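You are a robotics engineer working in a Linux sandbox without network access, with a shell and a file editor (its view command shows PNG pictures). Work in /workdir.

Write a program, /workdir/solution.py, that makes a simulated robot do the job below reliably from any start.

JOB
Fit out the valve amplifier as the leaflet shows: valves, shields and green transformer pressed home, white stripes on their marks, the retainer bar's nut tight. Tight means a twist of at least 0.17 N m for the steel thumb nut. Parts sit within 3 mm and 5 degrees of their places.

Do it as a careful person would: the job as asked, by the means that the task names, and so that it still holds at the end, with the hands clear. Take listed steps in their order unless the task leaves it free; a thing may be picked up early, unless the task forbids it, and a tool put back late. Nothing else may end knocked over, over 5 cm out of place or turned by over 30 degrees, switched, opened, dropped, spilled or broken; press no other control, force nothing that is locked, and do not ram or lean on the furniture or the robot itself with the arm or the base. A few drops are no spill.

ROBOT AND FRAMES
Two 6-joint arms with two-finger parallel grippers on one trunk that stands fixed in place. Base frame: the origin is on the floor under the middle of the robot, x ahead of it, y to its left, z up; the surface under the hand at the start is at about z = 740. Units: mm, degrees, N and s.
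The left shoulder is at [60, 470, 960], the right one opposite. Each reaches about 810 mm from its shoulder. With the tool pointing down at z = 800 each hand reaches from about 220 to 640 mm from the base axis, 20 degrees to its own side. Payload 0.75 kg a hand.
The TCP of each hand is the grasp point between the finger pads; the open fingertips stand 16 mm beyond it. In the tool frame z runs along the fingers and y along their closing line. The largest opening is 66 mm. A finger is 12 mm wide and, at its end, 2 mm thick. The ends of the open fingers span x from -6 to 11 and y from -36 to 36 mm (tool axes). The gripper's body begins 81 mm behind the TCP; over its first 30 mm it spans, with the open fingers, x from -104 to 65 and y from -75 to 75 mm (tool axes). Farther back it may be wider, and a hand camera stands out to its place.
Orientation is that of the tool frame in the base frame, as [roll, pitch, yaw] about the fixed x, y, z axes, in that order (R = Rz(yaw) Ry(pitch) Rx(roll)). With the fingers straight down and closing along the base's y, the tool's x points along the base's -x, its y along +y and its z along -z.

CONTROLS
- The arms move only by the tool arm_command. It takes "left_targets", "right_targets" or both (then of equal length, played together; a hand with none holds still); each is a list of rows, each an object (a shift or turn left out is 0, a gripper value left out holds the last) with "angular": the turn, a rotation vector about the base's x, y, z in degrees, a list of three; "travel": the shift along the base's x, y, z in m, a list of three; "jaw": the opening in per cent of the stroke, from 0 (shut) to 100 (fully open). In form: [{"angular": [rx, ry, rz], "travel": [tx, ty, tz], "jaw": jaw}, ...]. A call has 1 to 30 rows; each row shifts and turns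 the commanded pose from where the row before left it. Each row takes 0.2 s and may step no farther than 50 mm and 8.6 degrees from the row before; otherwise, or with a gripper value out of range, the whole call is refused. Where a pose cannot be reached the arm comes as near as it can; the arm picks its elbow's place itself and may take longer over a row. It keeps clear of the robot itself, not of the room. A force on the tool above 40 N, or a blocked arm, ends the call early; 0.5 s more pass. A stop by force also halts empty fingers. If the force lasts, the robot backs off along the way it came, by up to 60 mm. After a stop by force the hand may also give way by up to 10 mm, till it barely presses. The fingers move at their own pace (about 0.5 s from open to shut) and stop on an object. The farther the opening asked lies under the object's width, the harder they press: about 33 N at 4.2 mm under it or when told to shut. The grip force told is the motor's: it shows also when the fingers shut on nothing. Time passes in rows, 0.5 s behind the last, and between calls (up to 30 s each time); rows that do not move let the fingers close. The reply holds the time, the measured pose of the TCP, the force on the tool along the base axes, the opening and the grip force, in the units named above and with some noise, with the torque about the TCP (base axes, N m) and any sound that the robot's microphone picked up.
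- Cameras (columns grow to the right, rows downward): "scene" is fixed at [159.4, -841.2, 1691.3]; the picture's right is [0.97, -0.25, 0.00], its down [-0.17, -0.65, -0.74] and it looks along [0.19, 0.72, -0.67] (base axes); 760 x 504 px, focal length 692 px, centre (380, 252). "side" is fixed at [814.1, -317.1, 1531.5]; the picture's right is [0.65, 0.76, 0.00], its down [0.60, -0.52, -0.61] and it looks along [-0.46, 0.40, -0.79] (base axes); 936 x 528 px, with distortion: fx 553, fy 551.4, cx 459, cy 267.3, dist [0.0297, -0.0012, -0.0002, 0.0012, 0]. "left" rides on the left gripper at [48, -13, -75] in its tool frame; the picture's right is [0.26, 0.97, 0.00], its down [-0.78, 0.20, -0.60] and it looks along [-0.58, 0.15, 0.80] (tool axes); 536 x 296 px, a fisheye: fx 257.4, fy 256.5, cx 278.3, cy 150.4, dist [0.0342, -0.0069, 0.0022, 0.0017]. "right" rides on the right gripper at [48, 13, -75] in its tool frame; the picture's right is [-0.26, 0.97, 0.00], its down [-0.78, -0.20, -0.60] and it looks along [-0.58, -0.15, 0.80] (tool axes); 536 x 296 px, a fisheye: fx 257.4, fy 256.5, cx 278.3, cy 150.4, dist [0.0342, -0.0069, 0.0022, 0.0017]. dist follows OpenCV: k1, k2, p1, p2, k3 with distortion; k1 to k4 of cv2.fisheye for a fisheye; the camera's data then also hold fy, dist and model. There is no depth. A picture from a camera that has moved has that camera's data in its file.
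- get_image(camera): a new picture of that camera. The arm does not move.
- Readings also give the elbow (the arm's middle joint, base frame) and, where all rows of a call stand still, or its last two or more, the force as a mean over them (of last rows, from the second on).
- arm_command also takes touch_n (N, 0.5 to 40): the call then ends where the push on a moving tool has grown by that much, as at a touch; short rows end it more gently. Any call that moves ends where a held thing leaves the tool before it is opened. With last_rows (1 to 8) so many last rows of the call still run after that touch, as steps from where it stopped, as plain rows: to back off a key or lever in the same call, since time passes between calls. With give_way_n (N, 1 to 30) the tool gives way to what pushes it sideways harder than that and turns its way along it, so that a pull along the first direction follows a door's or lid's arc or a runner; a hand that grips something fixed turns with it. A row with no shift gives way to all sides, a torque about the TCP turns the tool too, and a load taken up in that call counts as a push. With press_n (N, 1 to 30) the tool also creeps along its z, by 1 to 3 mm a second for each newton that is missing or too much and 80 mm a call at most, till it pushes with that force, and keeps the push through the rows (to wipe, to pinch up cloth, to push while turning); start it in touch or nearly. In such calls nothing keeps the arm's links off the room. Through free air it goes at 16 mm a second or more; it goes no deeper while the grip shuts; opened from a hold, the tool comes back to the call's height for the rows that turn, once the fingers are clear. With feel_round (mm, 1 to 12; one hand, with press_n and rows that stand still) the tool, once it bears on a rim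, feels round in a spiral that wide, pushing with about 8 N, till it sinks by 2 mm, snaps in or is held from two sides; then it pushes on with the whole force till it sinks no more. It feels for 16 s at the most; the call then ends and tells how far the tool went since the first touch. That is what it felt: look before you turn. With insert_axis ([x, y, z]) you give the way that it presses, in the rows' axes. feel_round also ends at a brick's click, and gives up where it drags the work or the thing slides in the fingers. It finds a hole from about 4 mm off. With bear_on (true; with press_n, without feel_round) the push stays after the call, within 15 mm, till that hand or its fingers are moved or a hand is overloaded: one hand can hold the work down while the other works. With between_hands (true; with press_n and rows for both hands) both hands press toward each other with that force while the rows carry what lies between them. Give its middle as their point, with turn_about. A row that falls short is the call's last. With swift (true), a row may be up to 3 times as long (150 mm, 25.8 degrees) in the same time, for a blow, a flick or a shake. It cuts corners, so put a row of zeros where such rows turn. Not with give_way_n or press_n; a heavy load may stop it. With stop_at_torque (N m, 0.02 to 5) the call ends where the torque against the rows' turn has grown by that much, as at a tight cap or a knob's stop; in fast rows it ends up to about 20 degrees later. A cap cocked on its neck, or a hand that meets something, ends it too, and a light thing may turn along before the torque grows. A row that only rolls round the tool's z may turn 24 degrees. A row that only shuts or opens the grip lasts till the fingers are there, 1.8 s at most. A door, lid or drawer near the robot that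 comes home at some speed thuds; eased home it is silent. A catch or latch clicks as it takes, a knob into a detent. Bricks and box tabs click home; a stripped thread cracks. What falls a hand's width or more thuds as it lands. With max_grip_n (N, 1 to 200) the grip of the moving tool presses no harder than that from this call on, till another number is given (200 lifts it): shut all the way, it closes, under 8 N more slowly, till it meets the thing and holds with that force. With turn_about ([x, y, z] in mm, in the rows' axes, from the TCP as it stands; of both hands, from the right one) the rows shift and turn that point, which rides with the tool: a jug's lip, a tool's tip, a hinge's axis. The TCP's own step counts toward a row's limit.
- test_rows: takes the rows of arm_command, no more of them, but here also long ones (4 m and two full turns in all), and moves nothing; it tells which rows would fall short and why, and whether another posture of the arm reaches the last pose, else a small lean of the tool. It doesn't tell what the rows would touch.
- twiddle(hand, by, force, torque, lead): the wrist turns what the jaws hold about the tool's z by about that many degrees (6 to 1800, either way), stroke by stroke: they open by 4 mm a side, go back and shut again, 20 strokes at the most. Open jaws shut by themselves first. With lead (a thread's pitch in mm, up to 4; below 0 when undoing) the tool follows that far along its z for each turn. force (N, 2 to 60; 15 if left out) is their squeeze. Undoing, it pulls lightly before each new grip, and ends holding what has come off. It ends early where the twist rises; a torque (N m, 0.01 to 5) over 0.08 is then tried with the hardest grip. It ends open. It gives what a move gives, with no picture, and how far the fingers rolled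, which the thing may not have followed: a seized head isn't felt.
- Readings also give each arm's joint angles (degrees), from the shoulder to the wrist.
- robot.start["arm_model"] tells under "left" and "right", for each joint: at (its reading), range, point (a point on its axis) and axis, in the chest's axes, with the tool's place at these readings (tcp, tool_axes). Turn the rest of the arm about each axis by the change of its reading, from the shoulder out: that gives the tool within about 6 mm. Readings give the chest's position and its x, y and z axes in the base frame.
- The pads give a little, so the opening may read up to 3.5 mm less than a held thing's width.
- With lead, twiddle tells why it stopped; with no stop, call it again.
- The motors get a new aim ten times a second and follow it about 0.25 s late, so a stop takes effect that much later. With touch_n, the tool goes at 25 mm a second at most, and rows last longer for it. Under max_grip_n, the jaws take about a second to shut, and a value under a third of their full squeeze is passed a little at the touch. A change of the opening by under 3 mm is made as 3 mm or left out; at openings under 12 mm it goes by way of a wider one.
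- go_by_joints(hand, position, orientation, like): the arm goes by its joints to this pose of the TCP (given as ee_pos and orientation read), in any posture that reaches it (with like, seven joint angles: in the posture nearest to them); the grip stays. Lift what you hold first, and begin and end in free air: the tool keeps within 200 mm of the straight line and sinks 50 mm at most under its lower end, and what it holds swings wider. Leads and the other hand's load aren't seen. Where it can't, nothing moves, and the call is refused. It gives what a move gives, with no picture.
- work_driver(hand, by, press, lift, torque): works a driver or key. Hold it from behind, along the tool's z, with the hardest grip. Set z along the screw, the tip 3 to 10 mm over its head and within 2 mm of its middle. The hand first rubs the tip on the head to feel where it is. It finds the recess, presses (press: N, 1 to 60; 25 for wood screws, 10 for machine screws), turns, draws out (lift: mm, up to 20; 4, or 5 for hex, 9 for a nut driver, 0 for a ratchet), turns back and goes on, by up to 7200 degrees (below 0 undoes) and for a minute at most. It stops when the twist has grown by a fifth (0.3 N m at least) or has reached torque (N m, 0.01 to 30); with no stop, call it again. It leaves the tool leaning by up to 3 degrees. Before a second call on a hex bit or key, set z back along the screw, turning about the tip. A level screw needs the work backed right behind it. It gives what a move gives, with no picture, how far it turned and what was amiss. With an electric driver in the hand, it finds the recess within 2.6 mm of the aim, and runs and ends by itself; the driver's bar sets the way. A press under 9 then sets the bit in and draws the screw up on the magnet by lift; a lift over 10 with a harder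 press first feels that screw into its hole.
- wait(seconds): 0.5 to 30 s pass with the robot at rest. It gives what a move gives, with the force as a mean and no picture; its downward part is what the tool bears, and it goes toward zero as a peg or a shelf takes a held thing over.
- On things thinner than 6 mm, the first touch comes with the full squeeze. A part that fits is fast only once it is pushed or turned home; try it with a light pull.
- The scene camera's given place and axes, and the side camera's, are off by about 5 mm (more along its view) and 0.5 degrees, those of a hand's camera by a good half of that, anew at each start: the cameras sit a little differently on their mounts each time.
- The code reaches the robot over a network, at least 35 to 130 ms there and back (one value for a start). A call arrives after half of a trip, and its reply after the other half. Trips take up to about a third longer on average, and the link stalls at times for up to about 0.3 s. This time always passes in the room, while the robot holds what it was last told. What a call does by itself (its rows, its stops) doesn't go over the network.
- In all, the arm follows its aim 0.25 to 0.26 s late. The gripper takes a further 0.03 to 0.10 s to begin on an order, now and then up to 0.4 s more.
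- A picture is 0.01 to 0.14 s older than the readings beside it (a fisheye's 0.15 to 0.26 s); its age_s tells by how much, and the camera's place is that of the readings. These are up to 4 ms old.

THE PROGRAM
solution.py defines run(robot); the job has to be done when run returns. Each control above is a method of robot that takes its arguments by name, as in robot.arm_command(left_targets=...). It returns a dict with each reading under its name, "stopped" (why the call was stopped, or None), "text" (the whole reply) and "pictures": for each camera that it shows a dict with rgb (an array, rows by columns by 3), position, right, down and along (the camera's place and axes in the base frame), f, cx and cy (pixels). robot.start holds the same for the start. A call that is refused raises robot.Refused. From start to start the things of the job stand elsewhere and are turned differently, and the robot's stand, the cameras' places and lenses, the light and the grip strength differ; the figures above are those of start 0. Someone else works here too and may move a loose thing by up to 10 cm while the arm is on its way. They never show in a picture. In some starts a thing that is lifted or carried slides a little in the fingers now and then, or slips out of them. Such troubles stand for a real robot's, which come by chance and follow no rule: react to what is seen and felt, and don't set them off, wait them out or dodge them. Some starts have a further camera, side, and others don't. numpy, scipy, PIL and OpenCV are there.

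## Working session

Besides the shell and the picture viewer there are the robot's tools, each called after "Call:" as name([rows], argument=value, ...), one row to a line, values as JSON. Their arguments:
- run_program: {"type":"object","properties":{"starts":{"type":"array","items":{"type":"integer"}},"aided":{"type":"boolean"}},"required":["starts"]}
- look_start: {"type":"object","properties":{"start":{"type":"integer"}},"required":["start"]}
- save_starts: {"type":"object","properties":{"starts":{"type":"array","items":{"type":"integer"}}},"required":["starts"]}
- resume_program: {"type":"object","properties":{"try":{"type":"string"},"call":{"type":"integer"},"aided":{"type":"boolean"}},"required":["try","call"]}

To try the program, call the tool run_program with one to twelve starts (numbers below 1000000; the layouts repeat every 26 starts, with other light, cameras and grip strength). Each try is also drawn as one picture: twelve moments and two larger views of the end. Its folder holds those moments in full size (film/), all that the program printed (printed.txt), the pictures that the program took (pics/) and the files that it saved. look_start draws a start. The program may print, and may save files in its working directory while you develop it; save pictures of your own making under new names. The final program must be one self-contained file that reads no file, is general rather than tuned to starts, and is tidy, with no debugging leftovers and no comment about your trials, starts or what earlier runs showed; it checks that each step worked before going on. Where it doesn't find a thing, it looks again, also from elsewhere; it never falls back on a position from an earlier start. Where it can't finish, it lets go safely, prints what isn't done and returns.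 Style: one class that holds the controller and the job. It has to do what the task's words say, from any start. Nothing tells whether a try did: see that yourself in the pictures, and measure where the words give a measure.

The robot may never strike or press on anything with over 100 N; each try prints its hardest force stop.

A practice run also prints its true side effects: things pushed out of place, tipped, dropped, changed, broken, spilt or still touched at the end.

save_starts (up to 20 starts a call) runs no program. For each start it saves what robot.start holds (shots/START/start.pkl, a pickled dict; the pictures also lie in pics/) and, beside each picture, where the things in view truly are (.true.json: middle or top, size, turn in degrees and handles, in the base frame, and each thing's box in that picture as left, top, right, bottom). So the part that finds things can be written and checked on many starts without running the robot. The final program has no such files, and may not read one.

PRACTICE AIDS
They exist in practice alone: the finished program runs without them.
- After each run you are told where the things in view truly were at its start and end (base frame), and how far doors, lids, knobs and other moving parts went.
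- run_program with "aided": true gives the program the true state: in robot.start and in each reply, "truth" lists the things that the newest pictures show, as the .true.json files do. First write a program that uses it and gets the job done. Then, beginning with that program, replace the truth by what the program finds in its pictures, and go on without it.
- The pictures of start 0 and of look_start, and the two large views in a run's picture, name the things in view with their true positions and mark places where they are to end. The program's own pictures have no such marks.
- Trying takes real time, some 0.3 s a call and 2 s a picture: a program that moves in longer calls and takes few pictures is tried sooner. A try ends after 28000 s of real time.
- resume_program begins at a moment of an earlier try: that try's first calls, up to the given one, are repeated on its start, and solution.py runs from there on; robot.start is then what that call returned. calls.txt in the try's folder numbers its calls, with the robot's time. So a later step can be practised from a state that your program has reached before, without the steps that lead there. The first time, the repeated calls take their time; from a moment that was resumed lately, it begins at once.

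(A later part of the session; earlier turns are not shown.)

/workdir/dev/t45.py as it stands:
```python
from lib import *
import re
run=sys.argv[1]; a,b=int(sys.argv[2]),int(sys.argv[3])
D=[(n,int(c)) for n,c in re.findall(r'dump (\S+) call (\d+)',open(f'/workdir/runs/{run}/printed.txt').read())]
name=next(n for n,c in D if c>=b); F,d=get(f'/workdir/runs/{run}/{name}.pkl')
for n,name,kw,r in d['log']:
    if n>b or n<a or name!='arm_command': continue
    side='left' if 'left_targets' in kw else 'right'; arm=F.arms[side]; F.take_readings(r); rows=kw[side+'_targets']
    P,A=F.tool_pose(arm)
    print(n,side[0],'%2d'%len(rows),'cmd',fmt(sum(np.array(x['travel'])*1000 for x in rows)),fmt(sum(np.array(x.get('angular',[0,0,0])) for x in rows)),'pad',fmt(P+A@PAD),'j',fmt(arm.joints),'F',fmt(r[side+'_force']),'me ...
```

```bash
cd /workdir; cat src/70_handle.py
```

```text
    # ---------------------------------------------------------------- taking, holding and letting go

    def put_at(self, part, foot, frame):
        part.foot, part.frame, part.solid = foot, frame, self.solid_of(part.kind, foot, frame)

    @staticmethod
    def hand_for(part, foot, frame):
        """The tool pose that puts a held part at this pose."""
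        axes = frame @ part.inside[1].T
        return foot - axes @ part.inside[0], axes

    def held_pose(self, arm, inside=None):
        place, axes = self.tool_pose(arm)
        foot, frame = inside or arm.holds.inside
        return place + axes @ foot, axes @ frame

    def hold_as(self, arm, foot, frame):
        """Notes where the held part is in the hand."""
        part, (place, axes) = arm.holds, self.tool_pose(arm)
        part.inside = ((foot - place) @ axes, axes.T @ frame)
        part.cloud = part.inside[0] + self.cloud_of(part.kind) @ part.inside[1].T

    def past_load(self, view):
        """The view with the held part blanked out."""
        mask = self.open_area(view)
        if view.arm.holds:
            corners = self.project(view, view.arm.holds.cloud, self.mounted(view.arm, view.mount))
            hull = cv2.convexHull(np.rint(np.clip(corners, -2000, 2000)).astype(np.int32))
            cv2.polylines(cv2.fillConvexPoly(mask, hull, 0.0), [hull], True, 0.0, 9)
        return Record(**{**vars(view), "layers": {**view.layers, "open": mask}})

    def best_view(self, arm, places, axes, worth, points, solids):
        """Of some tool poses, the clear one that shows most of these points and is worth most besides."""
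        view, camera = self.past_load(Record(**{**vars(arm.view), "gap": arm.gap})), self.mounted(arm)
        seen = self.sample(cv2.erode(view.layers["open"], np.ones((13, 13)), borderValue=0), self.project(view, (points - places[:, None]) @ axes, camera))
        joints, stretch = self.inverse(arm, places, axes)
        worth = worth - 9.0 * ((stretch > 599.0) | (joints[:, 4] < 9.0) | np.any((joints < JOINT_LOW) | (joints > JOINT_HIGH), axis=1))
        best = np.argsort(-np.minimum(seen.mean(1), 0.95) - worth)[:1500]
        eyes = np.repeat(places[best] + axes[best] @ camera[0], len(points), axis=0)
        seen[best] *= self.in_sight(eyes, np.tile(points, (len(best), 1)), solids).reshape(len(best), -1)
        score = np.minimum(seen.mean(1), 0.95) + worth
        best = best[np.argsort(-score[best])[:200]]
        room = self.clearance(arm, places[best], axes[best], arm.gap, self.solids(arm.holds), arm.holds and arm.holds.cloud)
        score = score[best] - 0.05 * np.maximum(10.0 - room, 0.0) - 2.0 * (room < 3.0)
        best = best[score.argmax()]
        return Record(arm=arm, score=score.max(), joints=self.joints_for(arm, places[best], axes[best]))

    def vantage(self, arm, place, axes, points, solids, aside=0.0):
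        """Joint angles near a tool pose, and no lower, from which the camera sees most of these points; `aside` asks for a view from the side."""
        ways = np.meshgrid(np.arange(-30.0, 151.0, 15.0), np.arange(-60.0, 61.0, 20.0), np.arange(0.0, 61.0, 20.0), np.arange(0.0, 37.0, 12.0))
        ways = np.stack(ways, -1).reshape(-1, 4)
        places, axes = place + ways[:, :3] @ spin(2, bearing(axes[:, 1]) + 90.0).T, axes @ spin(1, ways[:, 3])
        worth = aside * np.abs(ways[:, 1]) / (90.0 + np.abs(ways[:, 0])) - np.linalg.norm(ways * (1, 1, 1, 2.5), axis=1) / 500.0
        return self.best_view(arm, places, axes, worth, points, solids).joints

    def lookout(self, part):
        """The best view, for either free hand, of the side of a part on which its stripe is thought to be."""
        ways = np.meshgrid(np.arange(-75.0, 76.0, 15.0), np.arange(33.0, 70.0, 9.0), (130.0, 165.0, 200.0), np.arange(0.0, 360.0, 22.5), np.arange(-15.0, 61.0, 15.0))
        turn, rise, far, heading, lean = (way.ravel() for way in ways)
        stripe, solids, views = np.outer(STRIPES[part.kind][0][1], UP) + (17.0, 0.0, 0.0), self.solids(part), []
        points = part.foot + np.vstack([stripe, stripe, rings((24.0, 30.0), (24.0, 60.0))[::8], rings((45.0, 12.0))[::8]]) @ part.frame.T
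        eyes, axes = part.foot + 35.0 * UP + far[:, None] * (part.frame @ spin(2, turn) @ spin(1, -rise))[..., 0], attitude(heading, lean)
        worth = 0.5 * np.cos(np.radians(turn)) - far / 700.0 - np.abs(lean - 20.0) / 600.0 - rise / 300.0
        for arm in (arm for arm in self.arms.values() if not arm.holds):
            places = eyes - axes @ self.mounted(arm)[0]
            cramped = self.room(np.stack([eyes, places, places - 110.0 * axes[..., 2], places - HAND * axes[..., 2]]), self.solids()).min(0) < 22.0
            views.append(self.best_view(arm, places, axes, worth - cramped - np.linalg.norm(eyes - self.spot(arm), axis=1) / 3000.0, points, solids))
        return max(views, key=lambda view: view.score)

    def confirm(self, part, views, steps):
        """Corrects the pose of a loose part by close views; tells whether it shows there."""
        solids, lying, depth = self.solids(part), self.lies(part), 2.0 if len(views) > 1 else 0.5
        level = SHAPES[part.kind].radius - TELLTALES[part.kind][0] * part.frame[2, 2] if lying else 12.0 * (part.foot[2] > TABLE + 6.0)
        spread = (4, 4, depth, 2, 2, 6) if lying else (5, 5, depth, 0.5, 0.5, 5 if part.kind == "bar" else 0.01)
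        fit = self.refine(views, part.kind, np.append(part.foot[:2], TABLE + level), part.frame, 1.5, steps, spread, solids[solids[:, 6] > TABLE + 20.0], part.sense)
        part.score = fit.score
        if part.score > 0.45:
            part.sense = fit.sense
            self.put_at(part, fit.foot, fit.frame)
        return part.score > 0.45

    def forget(self, part, place):
        self.parts = [other for other in self.parts if other is not part]
        self.lost.append(place)

    def locate(self, part, views):
        """Corrects the pose of a part that is about to be taken; a seated one goes with the amplifier."""
        axis = part.frame[:, 2]
        if part.seat:
            self.sight_again(views)
            amp = views[0].arm.amp
            self.put_at(part, np.append(self.on_amp(*part.seat, DECK, amp)[:2], part.foot[2]), amp[1] @ spin(2, bearing(amp[1].T @ part.frame[:, 0])))
        elif not self.confirm(part, views, 5 if len(views) == 1 else 3) and len(views) == 1:
            self.forget(part, part.foot)
            raise Trouble(f"a {NAMES[part.kind]} is not where it was")
        elif axis @ part.frame[:, 2] < 0.0:
            raise Trouble(f"a {NAMES[part.kind]} lies the other way round")

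    def take(self, move):
        """Finds a part again from close by and grips it."""
        part, arm, move.part.merit = move.part, move.arm, move.merit
        part.inside = part.planned = ((part.foot - move.place) @ move.axes, move.axes.T @ part.frame)
        self.set_jaw(arm, STROKE if abs(part.inside[0][1]) > OFF_CENTRE / 2 else self.opening_for(arm, part, move.place, move.axes), 1)
        points = part.foot + self.cloud_of(part.kind) @ part.frame.T
        self.travel(arm, self.vantage(arm, np.append(move.place[:2], part.solid[6] + 28.0), move.axes, points, self.solids(part), 0.3), rest=2)
        views, arm.amp = [self.look(arm)], self.amp
        self.locate(part, views)
        self.reach_for(arm, part)
        views.append(self.look(arm))
        self.locate(part, views)
        self.read_stripe(part, views)
        self.clasp(arm, part)
        self.pops = []

    def lift(self, arm):
        """Lifts the held part off whatever it stands on or in."""
        part = arm.holds
        height = self.tool_pose(arm)[0][2] + (70.0 if part.seat and part.kind == "shield" else 35.0)
        part.seat = None
        self.move(arm, *self.raised(arm, arm.joints, height, 602.0), 10.0, rest=1)
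        part.home, part.others, self.pops = None, None, []
        self.inspect(arm)

    def reach_for(self, arm, part):
        """Brings the open fingers down on both sides of a part."""
        pad = np.array([PAD[0], 0.0, self.depth_for(part)])
        place, axes = self.hand_for(part, part.foot, part.frame)
        above = self.raised(arm, self.joints_for(arm, place, axes), part.solid[6] + 28.0, 602.0)[0]
        self.travel(arm, self.joints_for(arm, above, axes), rest=1)
        self.settle(arm, pad, above + axes @ pad, 2.0, 8.0)
        if not self.lower(arm, pad, place + axes @ pad, axes):
            raise Trouble(f"the fingers met something over a {NAMES[part.kind]}")
        self.settle(arm, pad, place + axes @ pad, 1.5, 2.5)

    def clasp(self, arm, part):
        """Shuts the fingers on a part, which they bring into the middle and square to themselves; softly where it may swing or slide far."""
        place, axes = self.hand_for(part, part.foot, part.frame)
        self.settle(arm, PAD, place + axes @ PAD)
        if self.lies(part) or abs(part.inside[0][1]) > OFF_CENTRE / 2:
            self.send(arm, [], jaw=0.0, rest=8, max_grip_n=4.0)
            self.send(arm, [], jaw=0.0, rest=4, max_grip_n=200.0)
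        else:
            self.set_jaw(arm, 0.0)
        if abs(arm.gap - 2.0 * SHAPES[part.kind].radius + 1.0) > 3.5:
            if arm.gap < 5.0:
                self.forget(part, part.foot)
            self.set_jaw(arm, 2.0 * SHAPES[part.kind].radius + OPENING + 3.0)
            raise Trouble(f"the fingers did not close on the {NAMES[part.kind]}")
        place, axes = self.tool_pose(arm)
        across = axes[:, 1] @ part.frame * ((0, 1, 0) if part.kind == "bar" else (1, 1, 0))
        turn = twist(np.degrees(np.cross(part.frame @ unit(across), axes[:, 1])))
        foot = place + turn @ (part.foot - place)
        arm.holds = part
        self.hold_as(arm, foot - ((foot - place) @ axes[:, 1]) * axes[:, 1], turn @ part.frame)
        part.gripped, part.doubt = part.inside, np.hypot(part.doubt, 1.0)

    def inspect(self, arm, carried=True):
        """Looks at the held part and corrects how it sits in the fingers, also after a slip."""
        part, view = arm.holds, self.look(arm)
        if arm.gap < 2.0 * SHAPES[part.kind].radius - 9.0:
            arm.holds = None
            self.forget(part, view.tool[0])
            raise Trouble(f"the {NAMES[part.kind]} slipped out of the fingers")
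        foot, frame = self.held_pose(arm, part.gripped)
        basis = np.column_stack([np.cross(view.tool[1][:, 1], frame[:, 2]), view.tool[1][:, 1], frame[:, 2]])
        pad = view.tool[0] + view.tool[1] @ PAD
        spread = (1.0, 1.0, 1.5, 1.5, 3.0, 1.5) if part.kind == "bar" else (0.5, 1.5, 1.5, 1.5, 0.3, 0.01)
        fit = self.fit([view], part.kind, foot, frame, spread, (5, 3, 2), (pad - foot) @ frame, None, basis)
        if carried:
            slips = np.stack(np.meshgrid(np.arange(-6.0, 6.1, 1.5), np.arange(-15.0, 6.1, 1.5), np.arange(-18.0, 18.1, 3.0)), -1).reshape(-1, 3)
            turns = basis @ spin(1, slips[:, 2]) @ basis.T
            feet, frames = pad + turns @ (foot - pad) + slips[:, :2] @ basis[:, ::2].T, turns @ frame
            size = np.linalg.norm(slips * (4.0, 1.0, 0.5 if part.kind == "bar" else 2.5), axis=1)
            best = np.argmax(self.match([view], part.kind, feet, frames, 1.5, ()) - 0.008 * size)
            slid = self.fit([view], part.kind, feet[best], frames[best], spread, (5, 3, 2), (pad - foot) @ frame, None, basis)
            if slid.share > max(fit.share + 0.125, 0.5) and slid.score > fit.score + 0.2:
                self.hold_as(arm, slid.foot, slid.frame)
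                part.gripped, fit = part.inside, slid
        if fit.share > 0.4:
            self.hold_as(arm, fit.foot, fit.frame)
        self.put_at(part, *self.held_pose(arm))
        return view

    def read_stripe(self, part, views):
        """Turns a keyed part's first axis toward its stripe as the views show it, or else toward the side that was seen least."""
        if part.kind not in STRIPES:
            return
        total, weight = self.stripe_signs(views, part.kind, part.foot, part.frame, self.solids(part))
        score = ndimage.gaussian_filter1d(total / (weight + 0.5), 2.0, mode="wrap")
        near = score.argmax() + np.arange(-10, 11)
        part.looked = part.looked + ndimage.minimum_filter1d(weight, 21, mode="wrap")
        if score.max() > 0.04 and weight[near % 360].min() > 0.3:
            angle = wrap(np.average(near, weights=np.maximum(score[near % 360] - 0.5 * score.max(), 0.0)))
            eye = (views[-1].place - part.foot) @ part.frame
            doubt = np.hypot(0.9, 5.0 * np.sin(np.radians(bearing(eye) - angle))) + 3.0 * (len(views) > 2)
            if abs(angle) < 12.0 + 3.0 * doubt * (part.doubt < FAIR < 2.0 * doubt):
                angle, doubt = angle / (1.0 + (doubt / part.doubt) ** 2), min(doubt, part.doubt)
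            elif part.doubt < FAIR and part.looked[0] < 0.3:
                return
            part.looked, part.doubt = np.zeros(360), doubt
        elif part.doubt >= GUESS or part.doubt > SURE and part.looked[0] > 1.5:
            angle = np.argmax(ndimage.gaussian_filter1d(np.exp(-2.0 * part.looked), 30.0, mode="wrap"))
            part.looked, part.doubt = np.roll(part.looked, -angle), GUESS
        else:
            return
        turn = spin(2, angle)
        part.frame = part.frame @ turn
        part.inside, part.gripped = ((foot, frame @ turn) for foot, frame in (part.inside, part.gripped))

    def view_stripe(self, part):
        """Reads the stripe of a standing part with a free hand, if one can get a view of it; gives the hand."""
        view = self.lookout(part)
        arm, arm.amp = view.arm, self.amp
        if view.score > 0.0:
            self.travel(arm, view.joints, rest=3)
            views = [self.look(arm)]
            self.locate(part, views)
            if part.seat:
                fit = self.fit(views, part.kind, part.foot, part.frame, (2.0, 2.0, 1.5, 1.0, 1.0, 0.01), (4, 2, 2), TELLTALES[part.kind][0], self.solids(part))
                self.put_at(part, fit.foot, fit.frame)
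            self.read_stripe(part, views)
        return arm

    def seek_stripe(self, part):
        """Looks for the stripe of a keyed part from up to three sides, as long as that tells anything new."""
        for _ in range(3):
            before = part.frame
            if part.doubt < SURE or self.lies(part):
                return
            self.view_stripe(part)
            if part.frame[:, 0] @ before[:, 0] > 0.95:
                return

    def best_turn(self, arm, foot, frame, free=True):
        """Axes for the held part at a place that suit the hand: any turn of `frame`, the nearer the better for a stripe."""
        part = arm.holds
        turns = np.arange(-180.0, 180.0, 180.0 if part.kind == "bar" else TURN_STEP)
        frames = frame @ spin(2, turns)
        places, axes = self.hand_for(part, foot, frames)
        merit = self.rate(arm, part.kind, foot, frame, places, axes, self.solids(part))
        if part.kind in TURNED and not free:
            merit = self.with_leeway(merit, np.abs(turns) + part.doubt)
        if part.kind in STRIPES:
            merit = merit - 0.012 * np.abs(turns)
        return frames[merit.argmax()], merit.max()

    def opening_for(self, arm, part, place, axes):
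        """How wide the fingers may open round a part at this tool pose."""
        gaps, solids = np.minimum(2.0 * SHAPES[part.kind].radius + np.arange(8.0, 25.0, 2.0), STROKE), self.solids(part)
        rooms = [self.room(place + self.finger_cloud(gap) @ axes.T, solids).min() for gap in gaps]
        return gaps[np.argmax(np.minimum(rooms, (gaps - gaps[0]) / 2.0 + 4.0) + 0.01 * gaps)]

    def release(self, arm):
        """Opens the fingers without a jerk and lifts them clear of the part."""
        part = arm.holds
        self.relax(arm, 0.8)
        self.set_jaw(arm, self.opening_for(arm, part, *self.tool_pose(arm)), 2)
        arm.holds = None
        self.rise(arm, part.solid[6] + 30.0)

    def rise(self, arm, height):
        self.move(arm, *self.raised(arm, arm.joints, height, 602.0), 10.0)

    def set_down(self, arm, spot, frame):
        """Puts the held part on the bench."""
        part = arm.holds
        unread = part.kind in STRIPES and part.doubt > FAIR and frame[2, 2] > 0.7
        frame = self.best_turn(arm, spot, spin(2, 180.0) if unread else frame)[0]
        self.travel(arm, self.joints_for(arm, *self.hand_for(part, spot + 22.0 * UP, frame)), rest=2)
        self.inspect(arm)
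        self.move(arm, *self.hand_for(part, spot + 7.0 * UP, frame), 6.0, rest=2)
        left = self.touch_down(arm, part.inside[0], spot - 12.0 * UP)
        if left < 2.0:
            self.near = max(self.near, spot[0] + 35.0)
            raise Trouble("the bench does not reach this far")
        if left > 20.5:
            self.fixtures.append(np.array([*spot[:2], 0.0, 0.0, 0.0, 10.0, TABLE + 5.0]))
            self.lost.append(spot)
            raise self.held_up(arm)
        foot = self.held_pose(arm)[0]
        self.put_at(part, np.append(foot[:2], np.clip(foot[2], spot[2] - 3.0, spot[2] + 3.0)), frame)
        part.moves, part.tried, part.doubt = part.moves + 1, [], np.hypot(part.doubt, 2.0)
        self.release(arm)

    def put_away(self, arm):
        """Puts the held part on the free spot that suits the hand best."""
        part = arm.holds
        poses = [pose for spot in self.free_spots(part, 8) for lying in {False, self.lies(part)} for pose in self.resting_poses(part, spot, lying)]
        if not poses:
            raise Trouble("there is no free spot on the bench")
        self.set_down(arm, *max(poses, key=lambda pose: self.best_turn(arm, *pose)[1] + 6.0 * pose[1][2, 2]))
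```

```bash
cd /workdir; sed -n 1,60p runs/064_start58/printed.txt | cut -c1-200; cd dev; export PYTHONPATH=$PYTHONPATH:.; python3 t45.py 064_start58 80 90 2>&1 | cut -c1-250; cat ../src/50_plan.py
```

```text
dump survey call 67 t 84.4
  #67 read_stripe(0) doubt 6.2 dir -165.1 true (-163.0, 0)
  #67 read_stripe(0) doubt 45.0 dir -5.5 true (-93.0, 0)
  #67 read_stripe(0) doubt 45.0 dir -3.6 true (85.0, 0)
  #67 take_stock(0) bar[341.,-128.,751.]1.07 green[448.,-86.,752.]1.19 large[314.,37.,740.]1.09 large[648.,58.,739.]0.81 shield[404.,71.,739.]1.23 shield[352.,180.,739.]1.11 shield[370.,256.,739.]1.04
dump m0 call 67 t 84.4
  #67 lookout(0) large left score 0.94
  #70 confirm(0) v0 score 0.72 moved [-2.1,-0.3,0.5] z 740.2 tilt [0.1,0.1]
  #70 read_stripe(0) doubt 45.0 dir -81.5 true (-93.0, 0)
  #70 lookout(0) large left score 1.05
  #73 confirm(0) v1 score 0.89 moved [-0.2,1.5,-0.2] z 740.0 tilt [0.2,-0.2]
  #73 read_stripe(0) doubt 1.3 dir -94.2 true (-93.0, 0)
  #73 lookout(0) large left score -8.09
  #73 next_move(0) ==== large (74.0, 41.0): large at [311.,39.,740.] left merit 6.6 lean 40 head 3 h 74 aside None t 135
  #76 confirm(0) v2 score 1.05 moved [1.5,-0.3,0.2] z 740.2 tilt [0.3,0.2]
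  #82 confirm(0) v3 score 1.04 moved [-0.4,-0.9,0.9] z 741.0 tilt [0.1,0.3]
  #82 read_stripe(0) doubt 1.3 dir -94.1 true (-93.0, 0)
  #86 inspect(1) v4 share 0.69/0.75 change [-0.2,-0.2,-0.4,-0.1,0.1] gap 31.4
   HEARD 87 ['heard: thud, thud, thud']
   STOPPED 87 stopped in row 6 (left hand): the held thing left the tool; the commanded pose is now the 
  advance raised: the left arm was stopped: stopped in row 6 (left hand): the held thing left the tool; the commanded pose is now the measured one
large valve: the left arm was stopped: stopped in row 6 (left hand): the held thing left the tool; the commanded pose is now the measured one
dump m1 call 87 t 168.5
  inspect raised: the large valve slipped out of the fingers
  advance raised: the large valve slipped out of the fingers
large valve: the large valve slipped out of the fingers
dump m2 call 90 t 175.9
  #162 follow_amp(0) [526.9,148.7,790.] -85.4 share 0.81 true [([526.0, 154.0, 822.0], -85.0)]
  #162 confirm(0) v25 score 1.09 moved [0.1,-0.,-0.1] z 751.0 tilt [0.,-0.3]
  #162 confirm(0) v28 score 1.20 moved [0.6,-0.3,-0.7] z 751.0 tilt [-0.1,0.6]
  #162 confirm(0) v31 score 0.80 moved [0.2,0.2,0.2] z 739.5 tilt [-0.1,-0.7]
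  #162 confirm(0) v31 score 1.14 moved [-0.5,-0.4,0.2] z 739.3 tilt [0.2,0.3]
  #162 confirm(0) v30 score 1.14 moved [-0.4,-0.7,0.3] z 739.2 tilt [0.4,0.9]
  #162 confirm(0) v29 score 1.10 moved [0.1,-0.4,0.4] z 739.8 tilt [0.3,0.6]
  #162 confirm(0) v25 score 0.79 moved [0.4,-0.9,-2.4] z 747.4 tilt [57.3,0.2]
  #162 confirm(0) v25 score 0.75 moved [0.2,0.,-1.] z 748.4 tilt [34.5,-45.7]
  #162 confirm(0) v31 score 0.75 moved [0.6,-1.3,0.4] z 752.2 tilt [56.6,-8.3]
  #162 confirm(0) v25 score 1.11 moved [-0.1,0.1,0.3] z 739.1 tilt [0.,0.1]
  #162 look_again(72) bar[341.,-128.,751.]1.09 green[449.,-87.,751.]1.20 large[648.,58.,740.]0.80 shield[404.,70.,739.]1.14 shield[351.,180.,739.]1.14 shield[370.,255.,740.]1.10 small[379.,-142.,747.]
  #162 lookout(0) large left score -8.13
  #162 next_move(0) ==== large (74.0, 41.0): large at [648.,58.,740.] left merit -6.7 lean 45 head -19 h 74 aside [328.,-25.,740.] t 262
  #165 confirm(0) v32 score 0.86 moved [0.4,0.2,0.4] z 740.0 tilt [-0.4,-0.5]
  #168 touch_down(1) [-0.4,0.9,-3.2]
  #178 touch_down(8) [2.4,-1.6,-0.1]
  #184 settle(5) MISS [1.,-0.5,3.3]
  #185 confirm(0) v33 score 0.87 moved [1.9,0.1,-1.4] z 738.6 tilt [-0.5,-0.]
  #185 read_stripe(0) doubt 45.0 dir -3.6 true (85.0, 0)
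   STOPPED 189 stopped in row 5 (left hand): the force on the tool passed its limit at 40 N (the readings
  advance raised: the left arm was stopped: stopped in row 5 (left hand): the force on the tool passed its limit at 40 N (the readings are from after the stop); the commanded pose is now the measured 
large valve: the left arm was stopped: stopped in row 5 (left hand): the force on the tool passed its limit at 40 N (the readings are from after the stop); the commanded pose is now the measured one
  #191 inspect(1) v34 share 0.62/0.72 change [-0.1,-0.7,-0.2,0.9,-0.] gap 31.2
dump m3 call 191 t 315.2
   STOPPED 192 stopped in row 2 (left hand): the force on the tool passed its limit at 40 N (the readings
  advance raised: the left arm was stopped: stopped in row 2 (left hand): the force on the tool passed its limit at 40 N (the readings are from after the stop); the commanded pose is now the measured 
green transformer: the left arm was stopped: stopped in row 2 (left hand): the force on the tool passed its limit at 40 N (the readings are from after the stop); the commanded pose is now the measured
  #194 inspect(1) v0 share 0.57/0.58 change [0.,-1.,-0.5,0.7,-0.] gap 31.2
dump m4 call 194 t 318.1
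  #197 inspect(1) v0 share 0.53/0.61 change [-0.,0.6,-0.6,0.6,-0.] gap 31.2
  #201 touch_down(3) [-0.,-0.3,8.3]
  #204 advance(10) state vaam:822/-88
88 l 23 cmd [195.9,48.3,-58.7] [-30.9,9.,-72.7] pad [508.5,94.1,889.4] j [28.6,33.9,80.9,46.6,46.2,-75.4] F [4.1,-2.,5.5] mean [3.6, -2.17, 4.78] T [0.1,0.16,-0.23] tq/k [-0.05,0.81,0.31,0.18,-0.35,0.15] gap 0.0 
90 l  7 cmd [-0.8,-0.3,88.7] [-1.,-2.1,-0.6] pad [507.6,95.8,950.1] j [28.4,29.5,76.1,41.1,53.7,-67.] F [-2.9,0.6,-8.4] mean None T [-0.13,-0.17,0.16] tq/k [-0.1,-1.33,-0.41,-0.12,0.32,-0.04] gap 0.0 

    # ---------------------------------------------------------------- keeping clear

    @staticmethod
    def finger_cloud(gap):
        """Points on the outline of both fingers in the tool frame."""
        points = []
        for z in (16, 11, 5, -2, -10, -19, -28, -37, -46, -56, -66):
            x0, x1, y0, y1 = (np.interp(-z, -FINGER_SECTIONS[:, 0], column) for column in FINGER_SECTIONS.T[1:])
            points += [(x, gap / 2 + y, z) for x in np.linspace(x0, x1, int((x1 - x0) / 11) + 2) for y in (y0, y1)]
        return np.vstack([points, np.array(points) * (1, -1, 1)])

    @staticmethod
    def body_cloud():
        """Points on the faces of the hand's body in the tool frame."""
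        points = []
        for low, high in zip(HAND_BOXES[:, ::2], HAND_BOXES[:, 1::2]):
            grid = np.stack(np.meshgrid(*(np.linspace(a, b, int((b - a) / 21) + 2) for a, b in zip(low, high))), -1).reshape(-1, 3)
            points.append(grid[np.any((grid == low) | (grid == high), axis=1)])
        return np.vstack(points)

    def solids(self, *without):
        """All that stands on the bench, as rows for `distance`."""
        rows = [part.solid for part in self.parts if not any(part is other for other in without)]
        return np.vstack([self.amp_solids(), *self.fixtures, *rows])

    def room(self, points, solids):
        """Free room round each point: to the solids, the bench, the beam before it and the leaflets behind it."""
        behind = (self.back + 0.4 * (points[..., 2] - TABLE) - points[..., 0]) / 1.08
        beam = np.maximum(points[..., 0] - BEAM_FRONT, points[..., 2] - BEAM_TOP)
        room = np.minimum(np.minimum(points[..., 2] - TABLE + 6.0, np.minimum(behind, beam)), np.minimum(self.beside(points), 40.0))
        low = points[..., 2] < solids[:, 6].max() + 40.0
        if low.any():
            spots = points[low]
            gaps = np.maximum(np.maximum(spots[:, :2].min(0) - solids[:, :2], solids[:, :2] - spots[:, :2].max(0)), 0.0)
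            near = np.linalg.norm(gaps, axis=1) - np.hypot(solids[:, 3], solids[:, 4]) - solids[:, 5] < 40.0
            room[low] = np.minimum(room[low], self.distance(spots, solids[near]))
        return room

    def clearance(self, arm, places, axes, gap, solids, load=None):
        """Least free room of the fingers, a load, the hand and the forearm at each of these poses."""
        fingers = self.finger_cloud(gap)
        cloud = np.vstack([fingers, np.zeros((0, 3)) if load is None else load, self.body])
        margins = np.where(np.arange(len(cloud)) < len(cloud) - len(self.body), 0.0, 6.0)
        room = self.room((places[..., None, :] + cloud @ np.swapaxes(axes, -1, -2)).astype(np.float32), solids) - margins
        wrist = places - axes[..., 2] * HAND
        forearm = wrist[..., None, :] + unit(arm.shoulder + 330.0 * UP - wrist)[..., None, :] * np.array([[20.0], [50.0], [85.0]])
        return np.minimum(np.minimum(room.min(-1), self.room(forearm - 32.0 * UP, solids).min(-1) - 15.0), self.post_room(places, axes) - 4.0)

    def post_room(self, places, axes):
        """From the hand's body to the post, which is thin enough to pass between the points of its cloud."""
        points = (self.on_amp(*POST, POST_TOP - 4.0) - np.arange(0.0, 100.0, 16.0)[:, None] * UP - places[..., None, :]) @ axes
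        outside = np.maximum(HAND_BOXES[:, ::2] - points[..., None, :], points[..., None, :] - HAND_BOXES[:, 1::2])
        return np.min(np.linalg.norm(np.maximum(outside, 0.0), axis=-1) + np.minimum(outside.max(-1), 0.0), axis=(-1, -2)) - 5.0

    def path_clearance(self, arm, path):
        """Clearance along a path of joint angles, with what the hand holds."""
        path = np.array([arm.joints, *path])
        fine = [a + (b - a) * share for a, b in zip(path, path[1:]) for share in (0.34, 0.67, 1.0)]
        places, axes = (np.array(column) for column in zip(*(self.tool_pose(arm, joints) for joints in [path[0], *fine])))
        return self.clearance(arm, places, axes, arm.gap, self.solids(arm.holds), arm.holds and arm.holds.cloud)

    def raised(self, arm, joints, height, stretch=580.0):
        """The same attitude with the tool no lower than this, drawn toward the shoulder as far as the reach asks."""
        place, axes = self.tool_pose(arm, joints)
        place = place + UP * max(height - place[2], 0.0)
        stretch = max(stretch, self.inverse(arm, *self.tool_pose(arm, joints))[1] + 0.5)
        while self.inverse(arm, place, axes)[1] > stretch:
            place = place + 2.0 * unit((arm.shoulder - place) * (1, 1, 0))
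        return place, axes

    def travel(self, arm, goal, rest=0):
        """Goes to these joint angles by the lowest way that keeps clear."""
        for other in self.arms.values():
            if other is not arm and -other.sign * self.tool_pose(other)[0][1] < 400.0:
                self.retire(other)
        best = (-np.inf, None)
        for height in (0.0, 860.0, 900.0, 935.0, 970.0, 1010.0, 1050.0):
            rise = self.straight(arm, *self.raised(arm, arm.joints, height), 30.0)
            fall = self.straight(arm, *self.raised(arm, goal, height), 30.0, goal)[::-1] + [goal]
            path = rise + self.swing(arm, fall[0], rise[-1]) + fall[1:]
            path = [joints for before, joints in zip([arm.joints] + path, path) if np.abs(joints - before).max() > 1e-3] or [goal]
            room = self.path_clearance(arm, path)
            steps = np.arange(len(room))
            wanted = np.minimum(np.minimum(room[0] - 1.0 + 0.6 * steps, room[-1] - 1.0 + 0.6 * steps[::-1]), 16.0)
            best = max(best, (np.min(room - wanted), path), key=lambda entry: entry[0])
            if best[0] >= 0.0:
                break
        if best[0] < -10.0:
            raise Trouble(f"the {arm.side} arm finds no free way")
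        self.follow(arm, best[1], rest=rest)

    def retire(self, arm):
        self.move(arm, *self.raised(arm, arm.joints, 1000.0), 35.0)
        self.park(arm)
```

```bash
cd /workdir; grep -l "slipped out" runs/0[3-6]*/printed.txt | while read f; do echo "$f: $(grep -v raised $f | grep 'slipped out' | sort | uniq -c | tr '\n' ';') $(grep '^END\|^Not fitted\|fitted out' $f | sed 's/.*left/left/' | cut -c1-90)"; done; echo; ls -d runs/0[3-6]* | wc -l; echo; grep -h "====" runs/05[2-4]*/printed.txt runs/060*/printed.txt | grep -o "merit -[0-9.]*" | sort | uniq -c | sort -k3 -n | head -40; for f in runs/05[1-4]*/printed.txt; do m=$(grep "====" $f | grep "merit -" | cut -c1-130 | head -3); [ -n "$m" ] && echo "$f" && echo "$m"; done
```

```text
runs/052_start28/printed.txt:       1 retainer bar: the retainer bar slipped out of the fingers; left [('nut', (37.0, 41.0))] real 2557 cpu 112
runs/052_start47/printed.txt:       1 green transformer: the green transformer slipped out of the fingers; left [] real 2445 cpu 114
runs/054_start103/printed.txt:       1 green transformer: the green transformer slipped out of the fingers; left [('green', (80.0, -41.0)), ('shield', (26.0, -41.0)), ('shield', (-26.0, -41.0)), ('s
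runs/054_start91/printed.txt:       1 retainer bar: the retainer bar slipped out of the fingers; left [] real 2672 cpu 88
runs/054_start96/printed.txt:       1 thumb nut: the thumb nut slipped out of the fingers; left [('nut', (37.0, 41.0))] real 1852 cpu 150
runs/062_start128/printed.txt:       1 retainer bar: the retainer bar slipped out of the fingers; The amplifier is fitted out.
runs/064_start58/printed.txt:       1 large valve: the large valve slipped out of the fingers; left [('large', (74.0, 41.0)), ('small', (-78.0, -41.0)), ('shield', (26.0, -41.0)), ('shi

122

      1 merit -33.1
      1 merit -32.5
      1 merit -27.1
      4 merit -26.8
      1 merit -18.8
      1 merit -5.8
      2 merit -4.8
      1 merit -4.6
      1 merit -4.3
      1 merit -3.2
      1 merit -2.8
      1 merit -2.3
      1 merit -0.8
      2 merit -0.5
runs/052_start32/printed.txt
  #75 next_move(0) ==== large (74.0, 41.0): large at [647.,59.,740.] left merit -2.8 lean 45 head -27 h 44 aside [328.,115.,740.] 
  #86 next_move(0) ==== large (74.0, 41.0): large at [647.,59.,740.] left merit -4.3 lean 45 head -27 h 44 aside [328.,115.,740.] 
  #169 next_move(0) ==== small (26.0, -41.0): large at [648.,59.,740.] left merit -4.6 lean -40 head -207 h 74 aside [398.,135.,74
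runs/052_start41/printed.txt
  #345 next_move(0) ==== small (26.0, -41.0): small at [361.,-242.,748.] right merit -0.8 lean 100 head 38 h 34 aside [305.,-320.,
runs/052_start44/printed.txt
  #395 next_move(0) ==== small (-78.0, -41.0): small at [360.,23.,748.] left merit -3.2 lean 70 head -209 h 29 aside None t 690
runs/052_start50/printed.txt
  #344 next_move(0) ==== large (74.0, 41.0): large at [641.,93.,754.] left merit -27.1 lean -110 head -165 h 44 aside [288.,-19.,7
  #495 next_move(0) ==== large (74.0, 41.0): large at [641.,93.,754.] left merit -26.8 lean -110 head -165 h 44 aside [322.,-5.,75
  #496 next_move(0) ==== large (74.0, 41.0): large at [641.,93.,754.] left merit -26.8 lean -110 head -165 h 44 aside [322.,-5.,75
runs/052_start51/printed.txt
  #286 next_move(0) ==== large (74.0, 41.0): large at [594.,-46.,756.] right merit -33.1 lean 140 head 31 h 44 aside [269.,-23.,75
  #564 next_move(0) ==== large (74.0, 41.0): large at [594.,-46.,756.] right merit -32.5 lean 140 head 31 h 44 aside [305.,-77.,75
runs/052_start62/printed.txt
  #172 next_move(0) ==== large (74.0, 41.0): large at [627.,-21.,794.] right merit -0.5 lean 50 head 7 h 59 aside None t 330
runs/053_start53/printed.txt
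  #149 next_move(0) ==== small (26.0, -41.0): small at [545.,-14.,748.] right merit -2.3 lean 120 head 64 h 25 aside [285.,-17.,75
runs/054_start93/printed.txt
  #307 next_move(0) ==== small (26.0, -41.0): small at [360.,-242.,750.] right merit -0.5 lean 95 head 41 h 35 aside [305.,-322.,7
```

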